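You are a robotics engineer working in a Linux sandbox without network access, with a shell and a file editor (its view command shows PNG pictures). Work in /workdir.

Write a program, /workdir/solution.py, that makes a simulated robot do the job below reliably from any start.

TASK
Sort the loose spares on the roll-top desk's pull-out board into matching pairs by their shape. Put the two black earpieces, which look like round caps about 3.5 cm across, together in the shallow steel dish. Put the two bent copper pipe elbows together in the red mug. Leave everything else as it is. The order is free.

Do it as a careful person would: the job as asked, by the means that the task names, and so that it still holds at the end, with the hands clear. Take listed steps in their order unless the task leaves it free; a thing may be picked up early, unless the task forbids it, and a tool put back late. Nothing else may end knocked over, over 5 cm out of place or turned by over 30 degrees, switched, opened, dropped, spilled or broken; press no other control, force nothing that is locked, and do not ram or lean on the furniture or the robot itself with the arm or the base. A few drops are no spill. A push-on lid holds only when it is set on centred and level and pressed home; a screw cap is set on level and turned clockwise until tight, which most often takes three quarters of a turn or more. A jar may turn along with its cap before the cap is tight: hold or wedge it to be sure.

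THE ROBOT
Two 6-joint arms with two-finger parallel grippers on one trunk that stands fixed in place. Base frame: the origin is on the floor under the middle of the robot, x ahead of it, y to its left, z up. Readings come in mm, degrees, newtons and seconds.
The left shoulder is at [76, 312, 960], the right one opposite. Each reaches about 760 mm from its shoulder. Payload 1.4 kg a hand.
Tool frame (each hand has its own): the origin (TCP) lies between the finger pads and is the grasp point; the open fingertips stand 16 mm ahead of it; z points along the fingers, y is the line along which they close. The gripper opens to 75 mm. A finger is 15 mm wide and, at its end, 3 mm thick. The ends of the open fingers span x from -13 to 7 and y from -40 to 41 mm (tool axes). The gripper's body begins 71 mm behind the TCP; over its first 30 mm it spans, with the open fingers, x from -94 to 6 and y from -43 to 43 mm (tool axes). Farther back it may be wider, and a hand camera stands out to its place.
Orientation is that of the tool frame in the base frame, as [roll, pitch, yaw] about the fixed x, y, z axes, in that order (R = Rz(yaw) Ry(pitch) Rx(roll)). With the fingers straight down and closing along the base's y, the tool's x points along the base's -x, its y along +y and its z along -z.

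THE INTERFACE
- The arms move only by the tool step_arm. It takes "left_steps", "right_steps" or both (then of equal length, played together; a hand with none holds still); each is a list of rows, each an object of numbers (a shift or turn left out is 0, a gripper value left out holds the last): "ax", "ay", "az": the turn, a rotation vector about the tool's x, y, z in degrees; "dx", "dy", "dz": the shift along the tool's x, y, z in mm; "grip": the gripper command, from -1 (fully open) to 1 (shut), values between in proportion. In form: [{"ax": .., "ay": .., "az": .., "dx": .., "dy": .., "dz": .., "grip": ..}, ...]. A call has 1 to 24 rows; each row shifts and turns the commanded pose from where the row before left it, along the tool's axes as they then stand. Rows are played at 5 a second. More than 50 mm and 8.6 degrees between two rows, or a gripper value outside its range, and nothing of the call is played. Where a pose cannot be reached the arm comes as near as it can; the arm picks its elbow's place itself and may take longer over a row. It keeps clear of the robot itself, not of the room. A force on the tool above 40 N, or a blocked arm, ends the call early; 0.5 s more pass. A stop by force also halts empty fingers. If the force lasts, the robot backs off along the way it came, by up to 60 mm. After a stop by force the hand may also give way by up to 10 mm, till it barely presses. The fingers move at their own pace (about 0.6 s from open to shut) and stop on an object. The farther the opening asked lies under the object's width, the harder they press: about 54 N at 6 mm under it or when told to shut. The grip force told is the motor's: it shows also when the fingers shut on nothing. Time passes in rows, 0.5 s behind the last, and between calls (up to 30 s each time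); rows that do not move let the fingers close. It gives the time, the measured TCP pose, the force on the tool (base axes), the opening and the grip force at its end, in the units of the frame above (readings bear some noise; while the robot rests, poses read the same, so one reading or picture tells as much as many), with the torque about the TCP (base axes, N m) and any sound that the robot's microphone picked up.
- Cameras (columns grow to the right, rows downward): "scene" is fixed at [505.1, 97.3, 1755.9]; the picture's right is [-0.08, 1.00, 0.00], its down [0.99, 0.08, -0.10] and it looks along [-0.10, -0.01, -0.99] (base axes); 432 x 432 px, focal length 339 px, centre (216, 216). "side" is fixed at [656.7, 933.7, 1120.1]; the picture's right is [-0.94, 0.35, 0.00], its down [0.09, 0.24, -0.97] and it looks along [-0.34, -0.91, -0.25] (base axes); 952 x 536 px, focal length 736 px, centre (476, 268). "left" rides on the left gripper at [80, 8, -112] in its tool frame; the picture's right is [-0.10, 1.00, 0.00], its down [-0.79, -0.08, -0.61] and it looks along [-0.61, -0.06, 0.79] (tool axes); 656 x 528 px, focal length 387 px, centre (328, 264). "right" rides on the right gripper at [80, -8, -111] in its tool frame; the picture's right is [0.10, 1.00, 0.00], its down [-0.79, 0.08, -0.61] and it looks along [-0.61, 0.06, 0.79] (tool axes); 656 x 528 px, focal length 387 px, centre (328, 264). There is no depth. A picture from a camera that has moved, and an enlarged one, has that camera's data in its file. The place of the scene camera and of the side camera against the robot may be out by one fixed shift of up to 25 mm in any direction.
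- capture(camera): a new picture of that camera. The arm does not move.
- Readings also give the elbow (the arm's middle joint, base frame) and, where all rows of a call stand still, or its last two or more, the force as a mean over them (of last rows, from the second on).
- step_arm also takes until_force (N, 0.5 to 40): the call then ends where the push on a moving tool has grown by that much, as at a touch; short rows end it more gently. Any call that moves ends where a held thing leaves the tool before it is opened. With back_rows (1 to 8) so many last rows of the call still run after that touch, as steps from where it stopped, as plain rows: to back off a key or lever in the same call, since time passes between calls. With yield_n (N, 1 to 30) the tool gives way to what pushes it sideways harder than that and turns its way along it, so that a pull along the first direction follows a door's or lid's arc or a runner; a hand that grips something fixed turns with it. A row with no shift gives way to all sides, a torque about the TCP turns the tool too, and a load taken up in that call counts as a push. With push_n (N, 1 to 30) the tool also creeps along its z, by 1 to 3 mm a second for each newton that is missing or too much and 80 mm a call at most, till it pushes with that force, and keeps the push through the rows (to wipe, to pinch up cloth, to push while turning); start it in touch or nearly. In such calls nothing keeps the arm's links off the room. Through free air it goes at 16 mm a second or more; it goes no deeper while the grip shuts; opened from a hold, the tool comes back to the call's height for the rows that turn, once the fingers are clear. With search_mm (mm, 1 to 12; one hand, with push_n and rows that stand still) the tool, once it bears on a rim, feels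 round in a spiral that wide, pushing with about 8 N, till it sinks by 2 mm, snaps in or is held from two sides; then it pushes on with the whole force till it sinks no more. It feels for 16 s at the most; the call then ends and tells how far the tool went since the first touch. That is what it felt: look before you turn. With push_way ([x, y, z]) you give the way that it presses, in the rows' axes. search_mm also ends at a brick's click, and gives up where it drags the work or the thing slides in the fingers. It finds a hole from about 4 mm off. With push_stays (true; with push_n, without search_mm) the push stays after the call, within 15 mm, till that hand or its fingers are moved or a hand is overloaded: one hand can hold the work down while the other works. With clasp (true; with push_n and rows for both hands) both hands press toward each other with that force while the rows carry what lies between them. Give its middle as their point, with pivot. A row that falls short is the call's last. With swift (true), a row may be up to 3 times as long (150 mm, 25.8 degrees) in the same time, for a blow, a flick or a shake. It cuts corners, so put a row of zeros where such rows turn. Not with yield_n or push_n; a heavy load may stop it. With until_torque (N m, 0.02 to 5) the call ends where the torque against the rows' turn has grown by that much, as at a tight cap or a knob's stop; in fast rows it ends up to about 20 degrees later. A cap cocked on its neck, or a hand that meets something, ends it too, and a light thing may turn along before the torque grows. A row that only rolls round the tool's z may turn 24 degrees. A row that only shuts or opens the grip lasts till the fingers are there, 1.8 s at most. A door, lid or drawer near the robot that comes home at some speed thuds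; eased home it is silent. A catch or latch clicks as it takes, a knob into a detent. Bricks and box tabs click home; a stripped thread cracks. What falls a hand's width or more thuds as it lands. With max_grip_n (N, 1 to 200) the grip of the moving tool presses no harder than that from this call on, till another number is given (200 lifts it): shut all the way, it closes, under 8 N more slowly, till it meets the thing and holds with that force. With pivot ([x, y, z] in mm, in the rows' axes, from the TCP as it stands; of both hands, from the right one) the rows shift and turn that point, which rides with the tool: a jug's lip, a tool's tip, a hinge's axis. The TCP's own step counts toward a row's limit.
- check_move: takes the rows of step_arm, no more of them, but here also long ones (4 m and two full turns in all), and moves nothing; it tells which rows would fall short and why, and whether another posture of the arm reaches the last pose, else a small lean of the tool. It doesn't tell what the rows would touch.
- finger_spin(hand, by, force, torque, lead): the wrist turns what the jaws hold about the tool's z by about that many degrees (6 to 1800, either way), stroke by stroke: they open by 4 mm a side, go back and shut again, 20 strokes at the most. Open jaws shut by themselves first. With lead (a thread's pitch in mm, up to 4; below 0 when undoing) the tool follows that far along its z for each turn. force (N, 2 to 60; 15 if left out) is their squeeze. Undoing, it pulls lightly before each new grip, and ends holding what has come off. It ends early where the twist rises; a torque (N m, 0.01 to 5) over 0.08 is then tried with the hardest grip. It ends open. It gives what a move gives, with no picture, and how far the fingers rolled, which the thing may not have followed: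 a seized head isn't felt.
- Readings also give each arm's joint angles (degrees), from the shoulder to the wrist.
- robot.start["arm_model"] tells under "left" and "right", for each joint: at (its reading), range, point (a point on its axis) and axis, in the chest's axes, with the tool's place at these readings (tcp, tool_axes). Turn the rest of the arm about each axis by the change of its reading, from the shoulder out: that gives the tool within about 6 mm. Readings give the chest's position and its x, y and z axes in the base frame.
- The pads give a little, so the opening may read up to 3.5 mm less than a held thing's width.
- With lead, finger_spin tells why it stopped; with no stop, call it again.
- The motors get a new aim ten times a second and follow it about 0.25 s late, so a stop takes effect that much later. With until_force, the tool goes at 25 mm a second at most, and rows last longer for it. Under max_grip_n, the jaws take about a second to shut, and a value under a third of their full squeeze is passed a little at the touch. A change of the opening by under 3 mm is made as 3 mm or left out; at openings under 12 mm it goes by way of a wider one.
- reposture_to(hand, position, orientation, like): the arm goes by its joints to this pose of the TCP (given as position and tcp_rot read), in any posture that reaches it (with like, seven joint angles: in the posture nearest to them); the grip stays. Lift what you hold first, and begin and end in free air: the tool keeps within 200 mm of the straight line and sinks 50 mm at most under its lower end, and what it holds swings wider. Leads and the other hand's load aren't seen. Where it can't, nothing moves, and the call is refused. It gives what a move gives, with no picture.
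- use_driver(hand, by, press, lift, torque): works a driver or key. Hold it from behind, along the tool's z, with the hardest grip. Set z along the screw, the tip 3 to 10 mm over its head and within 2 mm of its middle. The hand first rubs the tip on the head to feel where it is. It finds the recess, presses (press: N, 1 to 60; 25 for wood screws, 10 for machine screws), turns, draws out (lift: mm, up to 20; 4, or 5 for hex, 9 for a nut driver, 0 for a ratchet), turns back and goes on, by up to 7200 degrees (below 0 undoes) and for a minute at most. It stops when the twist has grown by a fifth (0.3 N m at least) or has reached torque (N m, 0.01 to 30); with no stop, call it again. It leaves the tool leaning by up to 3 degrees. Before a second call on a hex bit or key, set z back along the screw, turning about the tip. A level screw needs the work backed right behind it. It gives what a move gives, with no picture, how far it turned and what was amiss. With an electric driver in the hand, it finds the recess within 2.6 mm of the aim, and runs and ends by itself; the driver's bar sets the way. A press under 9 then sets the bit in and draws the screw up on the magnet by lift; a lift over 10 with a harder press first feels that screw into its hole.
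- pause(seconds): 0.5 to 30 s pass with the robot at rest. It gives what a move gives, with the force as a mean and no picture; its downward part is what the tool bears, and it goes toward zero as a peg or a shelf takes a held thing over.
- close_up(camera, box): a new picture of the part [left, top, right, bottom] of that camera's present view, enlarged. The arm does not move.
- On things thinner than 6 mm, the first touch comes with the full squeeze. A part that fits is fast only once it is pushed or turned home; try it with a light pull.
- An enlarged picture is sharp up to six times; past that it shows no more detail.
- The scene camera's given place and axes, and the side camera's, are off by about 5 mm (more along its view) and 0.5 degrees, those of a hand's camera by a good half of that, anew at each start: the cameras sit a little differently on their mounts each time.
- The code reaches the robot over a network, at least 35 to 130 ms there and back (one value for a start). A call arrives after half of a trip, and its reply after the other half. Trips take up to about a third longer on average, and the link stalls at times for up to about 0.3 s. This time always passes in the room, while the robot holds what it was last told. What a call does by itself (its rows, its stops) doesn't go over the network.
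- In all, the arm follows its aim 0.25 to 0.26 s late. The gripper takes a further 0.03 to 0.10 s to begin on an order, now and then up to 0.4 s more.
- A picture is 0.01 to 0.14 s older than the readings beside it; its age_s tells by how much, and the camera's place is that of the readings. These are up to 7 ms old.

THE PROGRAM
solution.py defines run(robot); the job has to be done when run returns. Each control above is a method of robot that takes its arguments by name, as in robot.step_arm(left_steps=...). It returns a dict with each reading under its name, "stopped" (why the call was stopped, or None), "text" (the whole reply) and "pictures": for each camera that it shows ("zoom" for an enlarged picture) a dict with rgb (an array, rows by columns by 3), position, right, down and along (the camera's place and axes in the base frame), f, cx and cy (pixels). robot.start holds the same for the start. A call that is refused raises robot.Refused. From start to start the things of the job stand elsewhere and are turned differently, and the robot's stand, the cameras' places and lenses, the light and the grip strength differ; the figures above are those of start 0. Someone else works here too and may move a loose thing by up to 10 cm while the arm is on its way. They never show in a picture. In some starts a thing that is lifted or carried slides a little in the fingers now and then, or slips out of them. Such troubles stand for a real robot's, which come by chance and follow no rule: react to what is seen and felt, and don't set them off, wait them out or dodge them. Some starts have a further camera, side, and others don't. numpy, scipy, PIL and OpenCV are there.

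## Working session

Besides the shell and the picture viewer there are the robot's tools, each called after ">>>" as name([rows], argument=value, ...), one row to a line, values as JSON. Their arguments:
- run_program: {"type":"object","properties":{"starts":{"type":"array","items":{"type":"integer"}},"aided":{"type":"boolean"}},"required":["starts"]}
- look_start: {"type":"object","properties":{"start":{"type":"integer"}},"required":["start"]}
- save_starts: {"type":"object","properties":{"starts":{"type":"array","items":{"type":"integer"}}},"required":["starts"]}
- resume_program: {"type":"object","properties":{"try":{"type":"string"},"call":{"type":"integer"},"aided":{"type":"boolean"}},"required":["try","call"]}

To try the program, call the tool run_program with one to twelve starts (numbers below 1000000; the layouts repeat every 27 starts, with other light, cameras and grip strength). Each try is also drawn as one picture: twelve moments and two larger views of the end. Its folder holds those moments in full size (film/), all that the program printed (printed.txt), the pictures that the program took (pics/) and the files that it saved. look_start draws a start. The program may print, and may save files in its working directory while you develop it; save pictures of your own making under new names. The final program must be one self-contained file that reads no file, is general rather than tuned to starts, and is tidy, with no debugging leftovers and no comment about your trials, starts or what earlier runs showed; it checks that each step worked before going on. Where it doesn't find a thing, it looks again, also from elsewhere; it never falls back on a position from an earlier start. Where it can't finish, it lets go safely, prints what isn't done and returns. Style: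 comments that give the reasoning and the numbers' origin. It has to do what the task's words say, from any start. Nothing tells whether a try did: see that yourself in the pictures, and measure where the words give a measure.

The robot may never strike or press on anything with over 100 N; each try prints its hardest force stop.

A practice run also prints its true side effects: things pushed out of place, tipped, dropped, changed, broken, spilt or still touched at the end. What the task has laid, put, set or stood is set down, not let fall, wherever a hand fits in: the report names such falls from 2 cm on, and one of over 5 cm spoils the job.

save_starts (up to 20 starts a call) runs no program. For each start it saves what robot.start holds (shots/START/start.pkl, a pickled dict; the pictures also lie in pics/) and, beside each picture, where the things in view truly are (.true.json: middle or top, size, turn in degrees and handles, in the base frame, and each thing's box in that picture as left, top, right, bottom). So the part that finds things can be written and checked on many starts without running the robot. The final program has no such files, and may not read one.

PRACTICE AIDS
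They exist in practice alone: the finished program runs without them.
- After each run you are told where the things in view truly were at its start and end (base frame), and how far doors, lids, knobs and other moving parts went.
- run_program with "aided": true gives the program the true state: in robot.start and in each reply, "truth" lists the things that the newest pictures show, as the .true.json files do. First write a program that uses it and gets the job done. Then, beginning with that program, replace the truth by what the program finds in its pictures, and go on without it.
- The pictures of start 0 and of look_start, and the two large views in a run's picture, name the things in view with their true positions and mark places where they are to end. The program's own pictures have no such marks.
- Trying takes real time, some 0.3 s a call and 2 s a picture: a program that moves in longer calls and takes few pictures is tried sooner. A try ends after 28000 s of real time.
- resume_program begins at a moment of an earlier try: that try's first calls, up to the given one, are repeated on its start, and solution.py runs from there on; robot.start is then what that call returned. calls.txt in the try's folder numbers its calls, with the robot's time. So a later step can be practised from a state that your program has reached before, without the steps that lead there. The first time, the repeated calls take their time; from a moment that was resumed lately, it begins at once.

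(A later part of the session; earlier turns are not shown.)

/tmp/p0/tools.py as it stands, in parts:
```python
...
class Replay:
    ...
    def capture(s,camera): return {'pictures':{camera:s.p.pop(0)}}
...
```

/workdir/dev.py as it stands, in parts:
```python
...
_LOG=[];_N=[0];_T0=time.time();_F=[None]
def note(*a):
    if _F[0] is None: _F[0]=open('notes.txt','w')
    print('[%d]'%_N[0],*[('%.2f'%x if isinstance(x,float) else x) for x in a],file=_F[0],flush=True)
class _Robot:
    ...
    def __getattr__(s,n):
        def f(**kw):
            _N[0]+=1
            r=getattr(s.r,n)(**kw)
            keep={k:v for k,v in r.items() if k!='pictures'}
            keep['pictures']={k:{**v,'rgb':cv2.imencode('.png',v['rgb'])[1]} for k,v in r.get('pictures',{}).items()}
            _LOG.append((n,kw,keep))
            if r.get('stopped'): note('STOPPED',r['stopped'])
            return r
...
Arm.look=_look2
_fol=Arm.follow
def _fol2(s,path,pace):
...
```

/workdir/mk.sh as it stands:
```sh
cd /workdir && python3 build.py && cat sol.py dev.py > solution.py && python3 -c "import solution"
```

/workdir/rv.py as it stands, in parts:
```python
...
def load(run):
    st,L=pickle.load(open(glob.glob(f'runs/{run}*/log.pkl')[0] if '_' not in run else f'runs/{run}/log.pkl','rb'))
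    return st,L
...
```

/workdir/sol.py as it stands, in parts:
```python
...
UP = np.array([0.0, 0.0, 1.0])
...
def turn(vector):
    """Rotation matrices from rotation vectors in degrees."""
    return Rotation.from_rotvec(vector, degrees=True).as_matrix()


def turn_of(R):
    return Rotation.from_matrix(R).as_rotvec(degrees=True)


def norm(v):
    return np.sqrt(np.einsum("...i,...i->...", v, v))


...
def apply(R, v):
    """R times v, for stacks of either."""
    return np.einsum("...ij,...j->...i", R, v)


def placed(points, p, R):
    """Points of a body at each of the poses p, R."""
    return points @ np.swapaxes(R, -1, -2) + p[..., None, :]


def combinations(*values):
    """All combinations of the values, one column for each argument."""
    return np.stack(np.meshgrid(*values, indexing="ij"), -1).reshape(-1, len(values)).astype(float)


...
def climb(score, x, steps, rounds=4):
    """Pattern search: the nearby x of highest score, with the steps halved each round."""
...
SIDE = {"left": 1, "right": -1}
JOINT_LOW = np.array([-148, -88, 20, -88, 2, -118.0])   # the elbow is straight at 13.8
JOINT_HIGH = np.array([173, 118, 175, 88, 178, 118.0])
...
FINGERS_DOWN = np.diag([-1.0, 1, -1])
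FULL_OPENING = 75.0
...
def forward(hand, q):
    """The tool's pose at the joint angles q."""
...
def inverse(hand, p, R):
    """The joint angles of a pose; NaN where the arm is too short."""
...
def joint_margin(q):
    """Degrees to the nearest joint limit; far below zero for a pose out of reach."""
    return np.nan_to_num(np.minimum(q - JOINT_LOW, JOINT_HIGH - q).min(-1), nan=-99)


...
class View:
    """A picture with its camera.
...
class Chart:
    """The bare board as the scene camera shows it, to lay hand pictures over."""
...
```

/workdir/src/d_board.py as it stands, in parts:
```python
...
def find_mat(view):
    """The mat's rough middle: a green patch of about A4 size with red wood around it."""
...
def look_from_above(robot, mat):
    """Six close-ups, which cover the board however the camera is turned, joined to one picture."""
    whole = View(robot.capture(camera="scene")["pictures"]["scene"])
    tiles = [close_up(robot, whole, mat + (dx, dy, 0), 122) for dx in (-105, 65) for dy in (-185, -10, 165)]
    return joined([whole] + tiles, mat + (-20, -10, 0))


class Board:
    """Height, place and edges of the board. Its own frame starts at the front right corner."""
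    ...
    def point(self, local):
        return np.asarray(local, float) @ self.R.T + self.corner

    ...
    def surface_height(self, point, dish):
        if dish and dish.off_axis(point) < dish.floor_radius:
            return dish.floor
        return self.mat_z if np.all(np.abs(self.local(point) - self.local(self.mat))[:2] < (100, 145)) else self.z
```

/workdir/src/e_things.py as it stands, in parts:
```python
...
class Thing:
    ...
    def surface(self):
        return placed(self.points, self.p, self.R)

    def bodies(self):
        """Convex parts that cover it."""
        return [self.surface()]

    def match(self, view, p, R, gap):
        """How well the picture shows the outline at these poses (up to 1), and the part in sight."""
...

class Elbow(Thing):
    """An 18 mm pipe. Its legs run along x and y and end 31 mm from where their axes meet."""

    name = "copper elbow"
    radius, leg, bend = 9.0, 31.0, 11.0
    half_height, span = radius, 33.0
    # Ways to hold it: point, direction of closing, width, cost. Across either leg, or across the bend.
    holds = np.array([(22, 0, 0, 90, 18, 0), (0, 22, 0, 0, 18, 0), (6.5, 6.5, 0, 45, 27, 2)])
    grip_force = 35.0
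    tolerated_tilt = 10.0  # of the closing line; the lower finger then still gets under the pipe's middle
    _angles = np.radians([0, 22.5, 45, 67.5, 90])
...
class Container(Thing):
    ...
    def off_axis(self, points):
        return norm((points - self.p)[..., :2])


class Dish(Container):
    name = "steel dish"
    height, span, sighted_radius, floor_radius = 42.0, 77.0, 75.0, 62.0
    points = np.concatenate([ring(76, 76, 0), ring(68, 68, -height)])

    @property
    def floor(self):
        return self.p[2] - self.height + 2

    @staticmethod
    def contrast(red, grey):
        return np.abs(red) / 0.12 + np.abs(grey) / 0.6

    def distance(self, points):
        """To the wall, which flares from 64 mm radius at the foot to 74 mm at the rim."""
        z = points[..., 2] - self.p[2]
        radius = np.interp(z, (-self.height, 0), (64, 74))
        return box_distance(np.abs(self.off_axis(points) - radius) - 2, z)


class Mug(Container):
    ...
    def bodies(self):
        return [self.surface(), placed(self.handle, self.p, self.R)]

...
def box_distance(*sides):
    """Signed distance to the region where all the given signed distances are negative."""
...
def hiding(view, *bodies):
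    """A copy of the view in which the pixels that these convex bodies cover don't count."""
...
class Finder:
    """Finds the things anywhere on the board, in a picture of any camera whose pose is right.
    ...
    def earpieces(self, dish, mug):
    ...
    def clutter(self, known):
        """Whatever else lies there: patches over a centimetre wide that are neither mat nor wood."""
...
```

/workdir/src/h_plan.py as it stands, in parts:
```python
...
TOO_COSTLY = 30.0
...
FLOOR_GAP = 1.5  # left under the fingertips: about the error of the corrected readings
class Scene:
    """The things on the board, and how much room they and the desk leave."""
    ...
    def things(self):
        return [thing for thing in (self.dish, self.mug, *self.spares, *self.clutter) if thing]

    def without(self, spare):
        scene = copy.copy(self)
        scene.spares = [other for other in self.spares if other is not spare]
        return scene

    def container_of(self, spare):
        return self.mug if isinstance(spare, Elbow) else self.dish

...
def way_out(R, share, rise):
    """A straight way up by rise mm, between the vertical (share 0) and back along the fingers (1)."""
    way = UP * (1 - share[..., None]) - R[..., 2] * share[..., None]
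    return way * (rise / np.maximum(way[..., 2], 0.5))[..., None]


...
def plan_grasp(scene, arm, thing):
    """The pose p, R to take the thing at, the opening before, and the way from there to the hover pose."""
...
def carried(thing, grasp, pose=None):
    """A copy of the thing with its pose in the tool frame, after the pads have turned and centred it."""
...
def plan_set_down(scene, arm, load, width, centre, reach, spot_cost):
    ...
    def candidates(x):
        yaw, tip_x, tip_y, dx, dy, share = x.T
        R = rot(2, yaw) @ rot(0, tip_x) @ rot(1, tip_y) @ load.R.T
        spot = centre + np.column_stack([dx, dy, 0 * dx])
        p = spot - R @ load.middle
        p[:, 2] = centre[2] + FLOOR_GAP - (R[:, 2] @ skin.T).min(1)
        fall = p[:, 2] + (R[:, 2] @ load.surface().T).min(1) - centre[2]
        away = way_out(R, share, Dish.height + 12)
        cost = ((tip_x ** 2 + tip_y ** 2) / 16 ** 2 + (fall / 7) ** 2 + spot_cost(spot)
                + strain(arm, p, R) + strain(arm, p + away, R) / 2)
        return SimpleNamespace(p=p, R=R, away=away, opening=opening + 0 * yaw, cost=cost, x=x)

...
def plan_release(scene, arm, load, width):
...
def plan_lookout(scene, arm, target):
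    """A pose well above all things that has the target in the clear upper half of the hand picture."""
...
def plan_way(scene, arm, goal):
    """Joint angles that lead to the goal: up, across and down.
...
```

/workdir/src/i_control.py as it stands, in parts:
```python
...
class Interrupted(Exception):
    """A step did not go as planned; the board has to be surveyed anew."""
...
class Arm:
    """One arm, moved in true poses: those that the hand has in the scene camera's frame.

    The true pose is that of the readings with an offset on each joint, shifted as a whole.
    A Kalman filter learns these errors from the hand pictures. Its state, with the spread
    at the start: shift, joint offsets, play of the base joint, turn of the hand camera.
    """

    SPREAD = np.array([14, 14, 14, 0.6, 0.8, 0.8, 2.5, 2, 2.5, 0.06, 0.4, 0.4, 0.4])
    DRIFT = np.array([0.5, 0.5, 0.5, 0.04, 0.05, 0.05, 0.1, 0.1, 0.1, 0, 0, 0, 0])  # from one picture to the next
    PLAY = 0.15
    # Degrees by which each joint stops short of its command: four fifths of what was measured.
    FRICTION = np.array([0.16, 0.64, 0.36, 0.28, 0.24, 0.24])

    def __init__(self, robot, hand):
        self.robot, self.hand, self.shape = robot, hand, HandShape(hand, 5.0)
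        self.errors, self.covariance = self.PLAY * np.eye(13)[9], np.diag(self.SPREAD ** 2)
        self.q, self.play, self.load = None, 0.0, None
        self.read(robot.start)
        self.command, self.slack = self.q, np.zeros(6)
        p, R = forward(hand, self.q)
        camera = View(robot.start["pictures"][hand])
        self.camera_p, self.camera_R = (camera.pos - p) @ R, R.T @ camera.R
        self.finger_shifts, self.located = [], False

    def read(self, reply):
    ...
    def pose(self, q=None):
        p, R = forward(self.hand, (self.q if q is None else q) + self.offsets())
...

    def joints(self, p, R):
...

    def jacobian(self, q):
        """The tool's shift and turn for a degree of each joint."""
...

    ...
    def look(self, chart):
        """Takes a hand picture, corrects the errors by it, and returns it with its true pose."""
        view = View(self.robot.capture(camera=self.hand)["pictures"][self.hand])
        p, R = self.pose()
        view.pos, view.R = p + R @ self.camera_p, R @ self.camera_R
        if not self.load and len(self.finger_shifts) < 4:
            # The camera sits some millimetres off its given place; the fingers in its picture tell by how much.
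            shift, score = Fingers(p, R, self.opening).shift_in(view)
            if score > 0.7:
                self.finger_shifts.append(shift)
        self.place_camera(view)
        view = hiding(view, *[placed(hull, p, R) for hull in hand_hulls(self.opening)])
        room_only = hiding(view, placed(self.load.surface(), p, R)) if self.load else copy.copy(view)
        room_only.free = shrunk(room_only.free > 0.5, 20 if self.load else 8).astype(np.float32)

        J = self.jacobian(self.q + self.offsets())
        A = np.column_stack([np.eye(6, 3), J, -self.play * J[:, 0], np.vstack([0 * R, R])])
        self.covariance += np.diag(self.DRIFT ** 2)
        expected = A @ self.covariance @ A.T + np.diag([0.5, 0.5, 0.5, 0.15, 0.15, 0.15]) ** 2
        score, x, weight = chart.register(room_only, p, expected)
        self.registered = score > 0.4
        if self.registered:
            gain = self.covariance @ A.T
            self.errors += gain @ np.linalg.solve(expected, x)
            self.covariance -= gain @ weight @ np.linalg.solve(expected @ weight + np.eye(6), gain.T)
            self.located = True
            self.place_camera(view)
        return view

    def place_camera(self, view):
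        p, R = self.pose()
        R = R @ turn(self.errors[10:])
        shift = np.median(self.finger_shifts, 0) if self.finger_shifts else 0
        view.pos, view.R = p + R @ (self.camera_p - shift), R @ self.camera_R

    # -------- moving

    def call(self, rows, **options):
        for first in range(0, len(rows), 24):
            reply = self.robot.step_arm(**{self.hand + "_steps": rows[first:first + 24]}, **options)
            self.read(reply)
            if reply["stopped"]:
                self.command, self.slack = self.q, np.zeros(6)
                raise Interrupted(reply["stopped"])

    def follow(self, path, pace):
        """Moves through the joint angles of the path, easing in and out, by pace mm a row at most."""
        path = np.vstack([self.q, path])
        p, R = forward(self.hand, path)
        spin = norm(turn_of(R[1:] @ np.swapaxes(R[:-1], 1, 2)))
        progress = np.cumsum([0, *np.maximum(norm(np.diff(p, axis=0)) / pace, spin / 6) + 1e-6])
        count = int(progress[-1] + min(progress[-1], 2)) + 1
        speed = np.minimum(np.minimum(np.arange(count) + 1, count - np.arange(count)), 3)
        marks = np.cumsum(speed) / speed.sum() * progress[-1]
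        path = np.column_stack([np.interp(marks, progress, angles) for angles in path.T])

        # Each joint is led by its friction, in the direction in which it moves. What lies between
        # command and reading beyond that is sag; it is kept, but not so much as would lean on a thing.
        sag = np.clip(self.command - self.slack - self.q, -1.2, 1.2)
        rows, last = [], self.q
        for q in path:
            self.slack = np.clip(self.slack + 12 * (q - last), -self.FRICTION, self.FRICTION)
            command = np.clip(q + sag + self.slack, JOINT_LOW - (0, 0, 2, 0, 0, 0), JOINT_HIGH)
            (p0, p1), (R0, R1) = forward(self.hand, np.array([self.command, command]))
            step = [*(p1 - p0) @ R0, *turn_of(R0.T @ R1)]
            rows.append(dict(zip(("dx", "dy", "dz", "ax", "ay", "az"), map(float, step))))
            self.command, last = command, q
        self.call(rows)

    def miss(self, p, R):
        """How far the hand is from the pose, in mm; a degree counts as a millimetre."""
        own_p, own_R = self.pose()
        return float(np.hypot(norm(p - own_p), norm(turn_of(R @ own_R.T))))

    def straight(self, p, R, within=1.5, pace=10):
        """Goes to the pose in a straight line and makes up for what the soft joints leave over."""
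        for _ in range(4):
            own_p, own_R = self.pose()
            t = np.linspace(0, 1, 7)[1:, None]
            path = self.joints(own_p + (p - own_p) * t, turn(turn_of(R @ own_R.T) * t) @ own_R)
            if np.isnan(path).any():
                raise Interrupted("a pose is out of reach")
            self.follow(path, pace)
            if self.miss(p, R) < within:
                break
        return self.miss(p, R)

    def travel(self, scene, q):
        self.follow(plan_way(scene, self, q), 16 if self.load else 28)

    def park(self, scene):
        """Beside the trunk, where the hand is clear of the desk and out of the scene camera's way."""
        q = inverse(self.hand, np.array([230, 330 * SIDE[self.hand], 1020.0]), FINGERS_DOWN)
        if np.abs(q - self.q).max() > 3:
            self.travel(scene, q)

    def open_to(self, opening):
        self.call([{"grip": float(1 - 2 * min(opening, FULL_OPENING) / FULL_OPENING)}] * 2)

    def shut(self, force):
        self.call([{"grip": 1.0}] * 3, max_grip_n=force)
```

```bash
cd /workdir && python3 - <<'E'
s=open('src/i_control.py').read()
a=s.index('    # -------- moving')
s=s[:a]+'''    # -------- moving

    def call(self, rows, **options):
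        for first in range(0, len(rows), 24):
            reply = self.robot.step_arm(**{self.hand + "_steps": rows[first:first + 24]}, **options)
            self.read(reply)
            if reply["stopped"]:
                self.command = self.q + self.sag
                raise Interrupted(reply["stopped"])

    def send(self, commands, pace):
        """Commands these joint angles in turn, easing in and out, by pace mm and 7 degrees a row at most."""
        commands = np.vstack([self.command, np.clip(commands, JOINT_LOW - (0, 0, 3, 0, 0, 0), JOINT_HIGH)])
        p, R = forward(self.hand, commands)
        spin = norm(turn_of(R[1:] @ np.swapaxes(R[:-1], 1, 2)))
        progress = np.cumsum([0, *np.maximum(norm(np.diff(p, axis=0)) / pace, spin / 7) + 1e-6])
        count = int(progress[-1] + min(progress[-1], 2)) + 1
        speed = np.minimum(np.minimum(np.arange(count) + 1, count - np.arange(count)), 3)
        marks = np.cumsum([0, *speed]) / speed.sum() * progress[-1]
        p, R = forward(self.hand, np.column_stack([np.interp(marks, progress, angles) for angles in commands.T]))
        back = np.swapaxes(R[:-1], 1, 2)
        steps = np.column_stack([apply(back, np.diff(p, axis=0)), turn_of(back @ R[1:])])
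        self.command = commands[-1]
        self.call([dict(zip(("dx", "dy", "dz", "ax", "ay", "az"), step)) for step in steps.tolist()])

    def slack(self):
        """How far each joint's command leads it."""
        return self.command - self.sag - self.q

    def follow(self, path, pace):
        """Moves through the joint angles of the path, each joint led by as much as its friction."""
        lead, leads = self.slack(), []
        for step in np.diff(np.vstack([self.q, path]), axis=0):
            lead = np.clip(lead + 6 * step, -self.FRICTION, self.FRICTION)
            leads.append(lead)
        self.send(path + self.sag + leads, pace)

    def error(self, p, R):
        """The shift and turn that would bring the hand to the pose, weighted to count alike."""
        own_p, own_R = self.pose()
        return np.concatenate([p - own_p, turn_of(R @ own_R.T)]) * self.WEIGHTS

    def nudge(self, p, R):
        """A small correction, by those joints that do more good than their stick and slip does harm."""
        J, error, slack = self.jacobian(self.q) * self.WEIGHTS[:, None], self.error(p, R), self.slack()
        used = combinations(*[(0, 1)] * 6)
        columns = J.T * used[..., None]
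        steps = np.linalg.solve(columns @ np.swapaxes(columns, 1, 2) + 0.2 * np.eye(6), columns @ error[:, None])[..., 0]
        scatter = used * self.SCATTER * norm(J.T) * np.where(steps * slack < 0, 1.5, 1)
        step = steps[np.argmin(norm(steps @ J.T - error) ** 2 + norm(scatter) ** 2)]
        # The upper bound keeps the hand from leaning on what blocks it by more than a few newtons.
        lead = np.sign(step) * np.clip(np.sign(step) * slack, 0.8 * self.FRICTION, self.FRICTION + 0.6)
        self.send(np.where(step != 0, self.q + step + self.sag + lead, self.command), 20)

    def straight(self, p, R, within, pace=10):
        """Goes to the pose in a straight line, nudges until within mm of it, and tells what is left."""
        own_p, own_R = self.pose()
        t = np.linspace(0, 1, 7)[1:, None]
        path = self.joints(own_p + (p - own_p) * t, turn(turn_of(R @ own_R.T) * t) @ own_R)
        path = path[joint_margin(path) > -5]
        if len(path) and norm(p - own_p) > 8:
            self.follow(path, pace)
        for _ in range(5):
            if norm(self.error(p, R)) > within:
                self.nudge(p, R)
        return float(norm(self.error(p, R)))

    def travel(self, scene, goal):
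        self.follow(plan_way(scene, self, goal), 16 if self.load else 30)
        self.sag = np.clip(self.sag + 0.4 * (goal - self.q), -2, 2)

    def park(self, scene):
        """Beside the trunk, where the hand is clear of the desk and out of the scene camera's way."""
        q = inverse(self.hand, np.array([230, 330 * SIDE[self.hand], 1020.0]), FINGERS_DOWN)
        if np.abs(q - self.q).max() > 4:
            self.travel(scene, q)

    def open_to(self, opening):
        self.call([{"grip": float(1 - 2 * min(opening, FULL_OPENING) / FULL_OPENING)}])

    def shut(self, force):
        self.call([{"grip": 1.0}] * 2, max_grip_n=force)


'''
s=s.replace('''    # Degrees by which each joint stops short of its command: four fifths of what was measured.
    FRICTION = np.array([0.16, 0.64, 0.36, 0.28, 0.24, 0.24])
''','''    # Degrees by which each joint stops short of its command, and how much that varies, as measured.
    FRICTION = np.array([0.2, 0.65, 0.35, 0.3, 0.3, 0.3])
    SCATTER = np.array([0.06, 0.15, 0.25, 0.25, 0.12, 0.15])
    WEIGHTS = np.array([1, 1, 1, 0.6, 0.6, 0.6])  # a degree moves the far end of a held thing by 0.6 mm
''')
s=s.replace("self.command, self.slack = self.q, np.zeros(6)\n        p, R = forward","self.command, self.sag = self.q, np.zeros(6)\n        p, R = forward")
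s=s.replace("DRIFT = np.array([0.5, 0.5, 0.5,","DRIFT = np.array([0.8, 0.8, 0.8,")
s=s.replace("np.diag([0.5, 0.5, 0.5, 0.15, 0.15, 0.15])","np.diag([0.4, 0.4, 0.4, 0.15, 0.15, 0.15])")
s=s.replace("self.registered = score > 0.4","self.registered = score > (0.28 if self.located else 0.45)")
open('src/i_control.py','w').write(s)

s=open('src/e_things.py').read()
s=s.replace("return self.p[2] - self.height + 2\n","return self.p[2] - 28.5\n")
s=s.replace('''radius = np.interp(z, (-self.height, 0), (64, 74))
        return box_distance(np.abs(self.off_axis(points) - radius) - 2, z)''','''radius = np.interp(z, (-self.height, 0), (64, 74))
        return box_distance(np.abs(self.off_axis(points) - radius) - 2.5, z)''')
s=s.replace("height, span, sighted_radius, floor_radius = 42.0, 77.0, 75.0, 62.0","height, span, sighted_radius = 42.0, 77.0, 75.0")
s=s.replace('''

class Elbow(Thing):''','''
    def settled(self, view, shifts, axis, pivot):
        """A copy that has slid along the shifts (rows of mm) and turned about the axis to fit the picture.

        Small moves are preferred: one picture tells little about a move along the line of sight.
        """
        def poses(x):
            R = turn(x[:, -1:] * axis)
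            return pivot + x[:, :-1] @ shifts + R @ (self.p - pivot), R @ self.R

        def score(x, gap):
            return self.match(view, *poses(x), gap)[0] - 0.02 * norm(x) ** 2

        coarse = combinations(*[np.arange(-3, 3.1, 0.75)] * (len(shifts) + 1))
        x, best = climb(lambda x: score(x, 1.5), coarse[np.argmax(score(coarse, 2.5))], [0.4] * coarse.shape[1], 3)
        found = copy.copy(self)
        (found.p,), (found.R,) = poses(x[None])
        found.score = best
        return found


class Elbow(Thing):''')
open('src/e_things.py','w').write(s)
s=open('src/d_board.py').read()
s=s.replace("dish.off_axis(point) < dish.floor_radius","dish.off_axis(point) < dish.sighted_radius")
open('src/d_board.py','w').write(s)
s=open('src/h_plan.py').read()
s=s.replace("away = way_out(R, share, Dish.height + 12)","away = way_out(R, share, scene.dish.p[2] + 14 - centre[2])")
open('src/h_plan.py','w').write(s)
E
cat > src/j_job.py <<'E'
# ---------------------------------------------------------------- the job

class Job:
    def __init__(self, robot):
        self.robot = robot
        self.arms = [Arm(robot, hand) for hand in SIDE]
        self.board = self.scene = self.chart = None
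        self.dropped_in = 0  # elbows let go in the mug, where the scene camera may not see them
        self.doubted = []    # places where a hand picture missed a thing

    def survey(self):
        for arm in self.arms:
            arm.park(self.scene)
        if self.board is None:
            self.mat, _ = find_mat(View(self.robot.capture(camera="scene")["pictures"]["scene"]))
        top = look_from_above(self.robot, self.mat)
        board = self.board = self.board or Board(top, self.mat)
        finder = Finder(board, top, board.mat_red, board.mat_grey)
        dish, mug = finder.dish(), finder.mug()
        self.scene = Scene(board, dish, mug, finder.elbows(dish, mug), finder.earpieces(dish, mug), [])
        self.scene.clutter = finder.clutter(self.scene.things())
        self.chart = Chart(board, top, [body for thing in self.scene.things() for body in thing.bodies()])

    def is_sorted(self, spare):
        container = self.scene.container_of(spare)
        return container and container.off_axis(spare.middle) < container.sighted_radius

    def locate(self, arm):
        """Two good pictures of the board, from well above, pin down the arm's errors."""
        board, good = self.board, 0
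        for x, y in ((110, 130), (150, 30), (60, 60), (190, 120), (130, -60)):
            lookout = plan_lookout(self.scene, arm, board.point((x, board.width / 2 + y * SIDE[arm.hand], 0)))
            if lookout.cost < TOO_COSTLY:
                arm.travel(self.scene, arm.joints(lookout.p, lookout.R))
                arm.look(self.chart)
                good += arm.registered
                if good == 2:
                    return
        if not good:
            raise Interrupted(f"the {arm.hand} hand's camera did not recognise the board")

    def choose(self, spares):
        """The spare and the arm with the cheapest grasp and release."""
        options = sorted(((plan_grasp(self.scene, arm, spare), spare, arm) for spare in spares for arm in self.arms),
                         key=lambda option: option[0].cost)
        best, least = options[0], np.inf
        for grasp, spare, arm in options:
            if grasp.cost < least - 1:
                release = plan_release(self.scene.without(spare), arm, carried(spare, grasp), grasp.width)
                if grasp.cost + release.cost / 2 < least:
                    best, least = (grasp, spare, arm), grasp.cost + release.cost / 2
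        return best

    def seen_again(self, view, thing):
        """The thing as the hand picture has it. Raises if it is no longer where the survey saw it."""
        view = hiding(view, *[body for other in (self.scene.dish, self.scene.mug) if other and other is not thing
                              and norm(other.p - view.pos) < norm(thing.p - view.pos) for body in other.bodies()])
        seen = thing.match(view, thing.p[None], thing.R[None], 2.5)[1][0]
        found = thing.settled(view, np.diag([1.5, 1.5, 1.0]), UP * 4, thing.middle)
        note("check", thing.name, float(seen), found.score, found.p - thing.p, found.yaw - thing.yaw)
        # If a survey has found it in the same place after a doubt, the hand picture is to blame.
        if seen < 0.3 or any(norm(thing.p - place) < 3 for place in self.doubted):
            return thing
        if found.score < 0.45:
            self.doubted.append(thing.p)
            raise Interrupted(f"the {thing.name} is not where it was")
        return found

    def take(self, arm, spare, grasp):
        hover = grasp.p + grasp.away
        arm.open_to(grasp.opening)
        arm.travel(self.scene, arm.joints(hover, grasp.R))
        self.seen_again(arm.look(self.chart), spare)
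        try:
            note("mid", arm.straight(grasp.p + 0.5 * grasp.away, grasp.R, within=2.5))
            self.seen_again(arm.look(self.chart), spare)
            # Aimed to just touch the floor, which stops the soft arm more exactly than its joints do.
            miss = arm.straight(grasp.p - FLOOR_GAP * UP, grasp.R, within=2.5, pace=6)
            self.seen_again(arm.look(self.chart), spare)
            note("miss", miss, arm.pose()[0] - grasp.p)
            if miss > 7:
                raise Interrupted("the fingers met something")
            arm.shut(spare.grip_force)
            note("width", arm.opening, grasp.width)
            if abs(arm.opening - grasp.width) > 11:
                raise Interrupted(f"the {spare.name} was missed")
        except Interrupted:
            arm.open_to(grasp.opening)
            arm.straight(hover, grasp.R, within=12)
            raise
        arm.load = carried(spare, grasp, arm.pose())
        self.scene = self.scene.without(spare)
        arm.straight(hover, grasp.R, within=12)

    def look_at_load(self, arm):
        """Takes a hand picture and follows the load in it, which may have slid between the pads."""
        if arm.opening < 10:
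            raise Interrupted(f"the {arm.load.name} slipped out")
        view, (p, R) = arm.look(self.chart), arm.pose()
        own = copy.copy(view)
        own.pos, own.R = (view.pos - p) @ R, R.T @ view.R
        found = arm.load.settled(own, np.array([(4, 0, 0), (0, 0, 4.0)]), np.array([0, 15, 0]), np.array([0, 0, 8]))
        note("load", arm.opening, found.score, found.middle - arm.load.middle, turn_of(found.R @ arm.load.R.T))
        if found.score > 0.45:
            arm.load = found
        return hiding(view, placed(arm.load.surface(), p, R))

    def deliver(self, arm):
        container = self.scene.container_of(arm.load)
        self.look_at_load(arm)
        release = plan_release(self.scene, arm, arm.load, arm.opening)
        note("release", release.cost, release.x)
        hover = release.p + release.away
        arm.travel(self.scene, arm.joints(hover, release.R))
        try:
            self.seen_again(self.look_at_load(arm), container)
        except Interrupted as e:
            note("IGNORED", e)
            if arm.opening < 10:
                raise
        note("mid", arm.straight(release.p + 0.8 * release.away, release.R, within=2.5))
        self.look_at_load(arm)
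        miss = arm.straight(release.p, release.R, within=3, pace=7)
        note("miss", miss, arm.pose()[0] - release.p)
        arm.open_to(release.opening)
        self.dropped_in += isinstance(arm.load, Elbow)
        arm.load = None
        arm.straight(hover, release.R, within=12)
        arm.look(self.chart)

    def work(self):
        for _ in range(10):
            self.survey()
            loose = [spare for spare in self.scene.spares if not self.is_sorted(spare)]
            note("survey", *[f"{t.name[:7]} {t.p.round()} {t.score:.2f}" for t in self.scene.things() if t not in self.scene.clutter], len(self.scene.clutter))
            if not loose:
                return
            elbows = [spare for spare in loose if isinstance(spare, Elbow)]
            try:
                grasp, spare, arm = self.choose(elbows[:1] or loose)
                if not arm.located:
                    self.locate(arm)
                    grasp = plan_grasp(self.scene, arm, spare)
                note("grasp", spare.name, arm.hand, grasp.cost, grasp.margin, grasp.x)
                self.take(arm, spare, grasp)
                self.deliver(arm)
            except Interrupted as reason:
                print("Starting over:", reason)
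                note("OVER", reason)
                for arm in self.arms:
                    arm.load = None


def run(robot):
    Job(robot).work()
E
python3 - <<'E'
s=open('/workdir/dev.py').read()
s=s.replace("_fol=Arm.follow","""_nud=Arm.nudge
def _nud2(s,p,R):
    a=s.error(p,R);c=s.command;q=s.q;_nud(s,p,R); _LOG.append(('nudge',dict(n=_N[0],hand=s.hand,before=a,after=s.error(p,R),dc=s.command-c,dq=s.q-q,slack=s.slack(),q=s.q),None))
Arm.nudge=_nud2
_fol=Arm.follow""")
s=s.replace("note('STOPPED',r['stopped'])","note('STOPPED',r['stopped'],'|',r['text'][:300])")
open('/workdir/dev.py','w').write(s)
E
sh mk.sh
```

```text
(no output)
```

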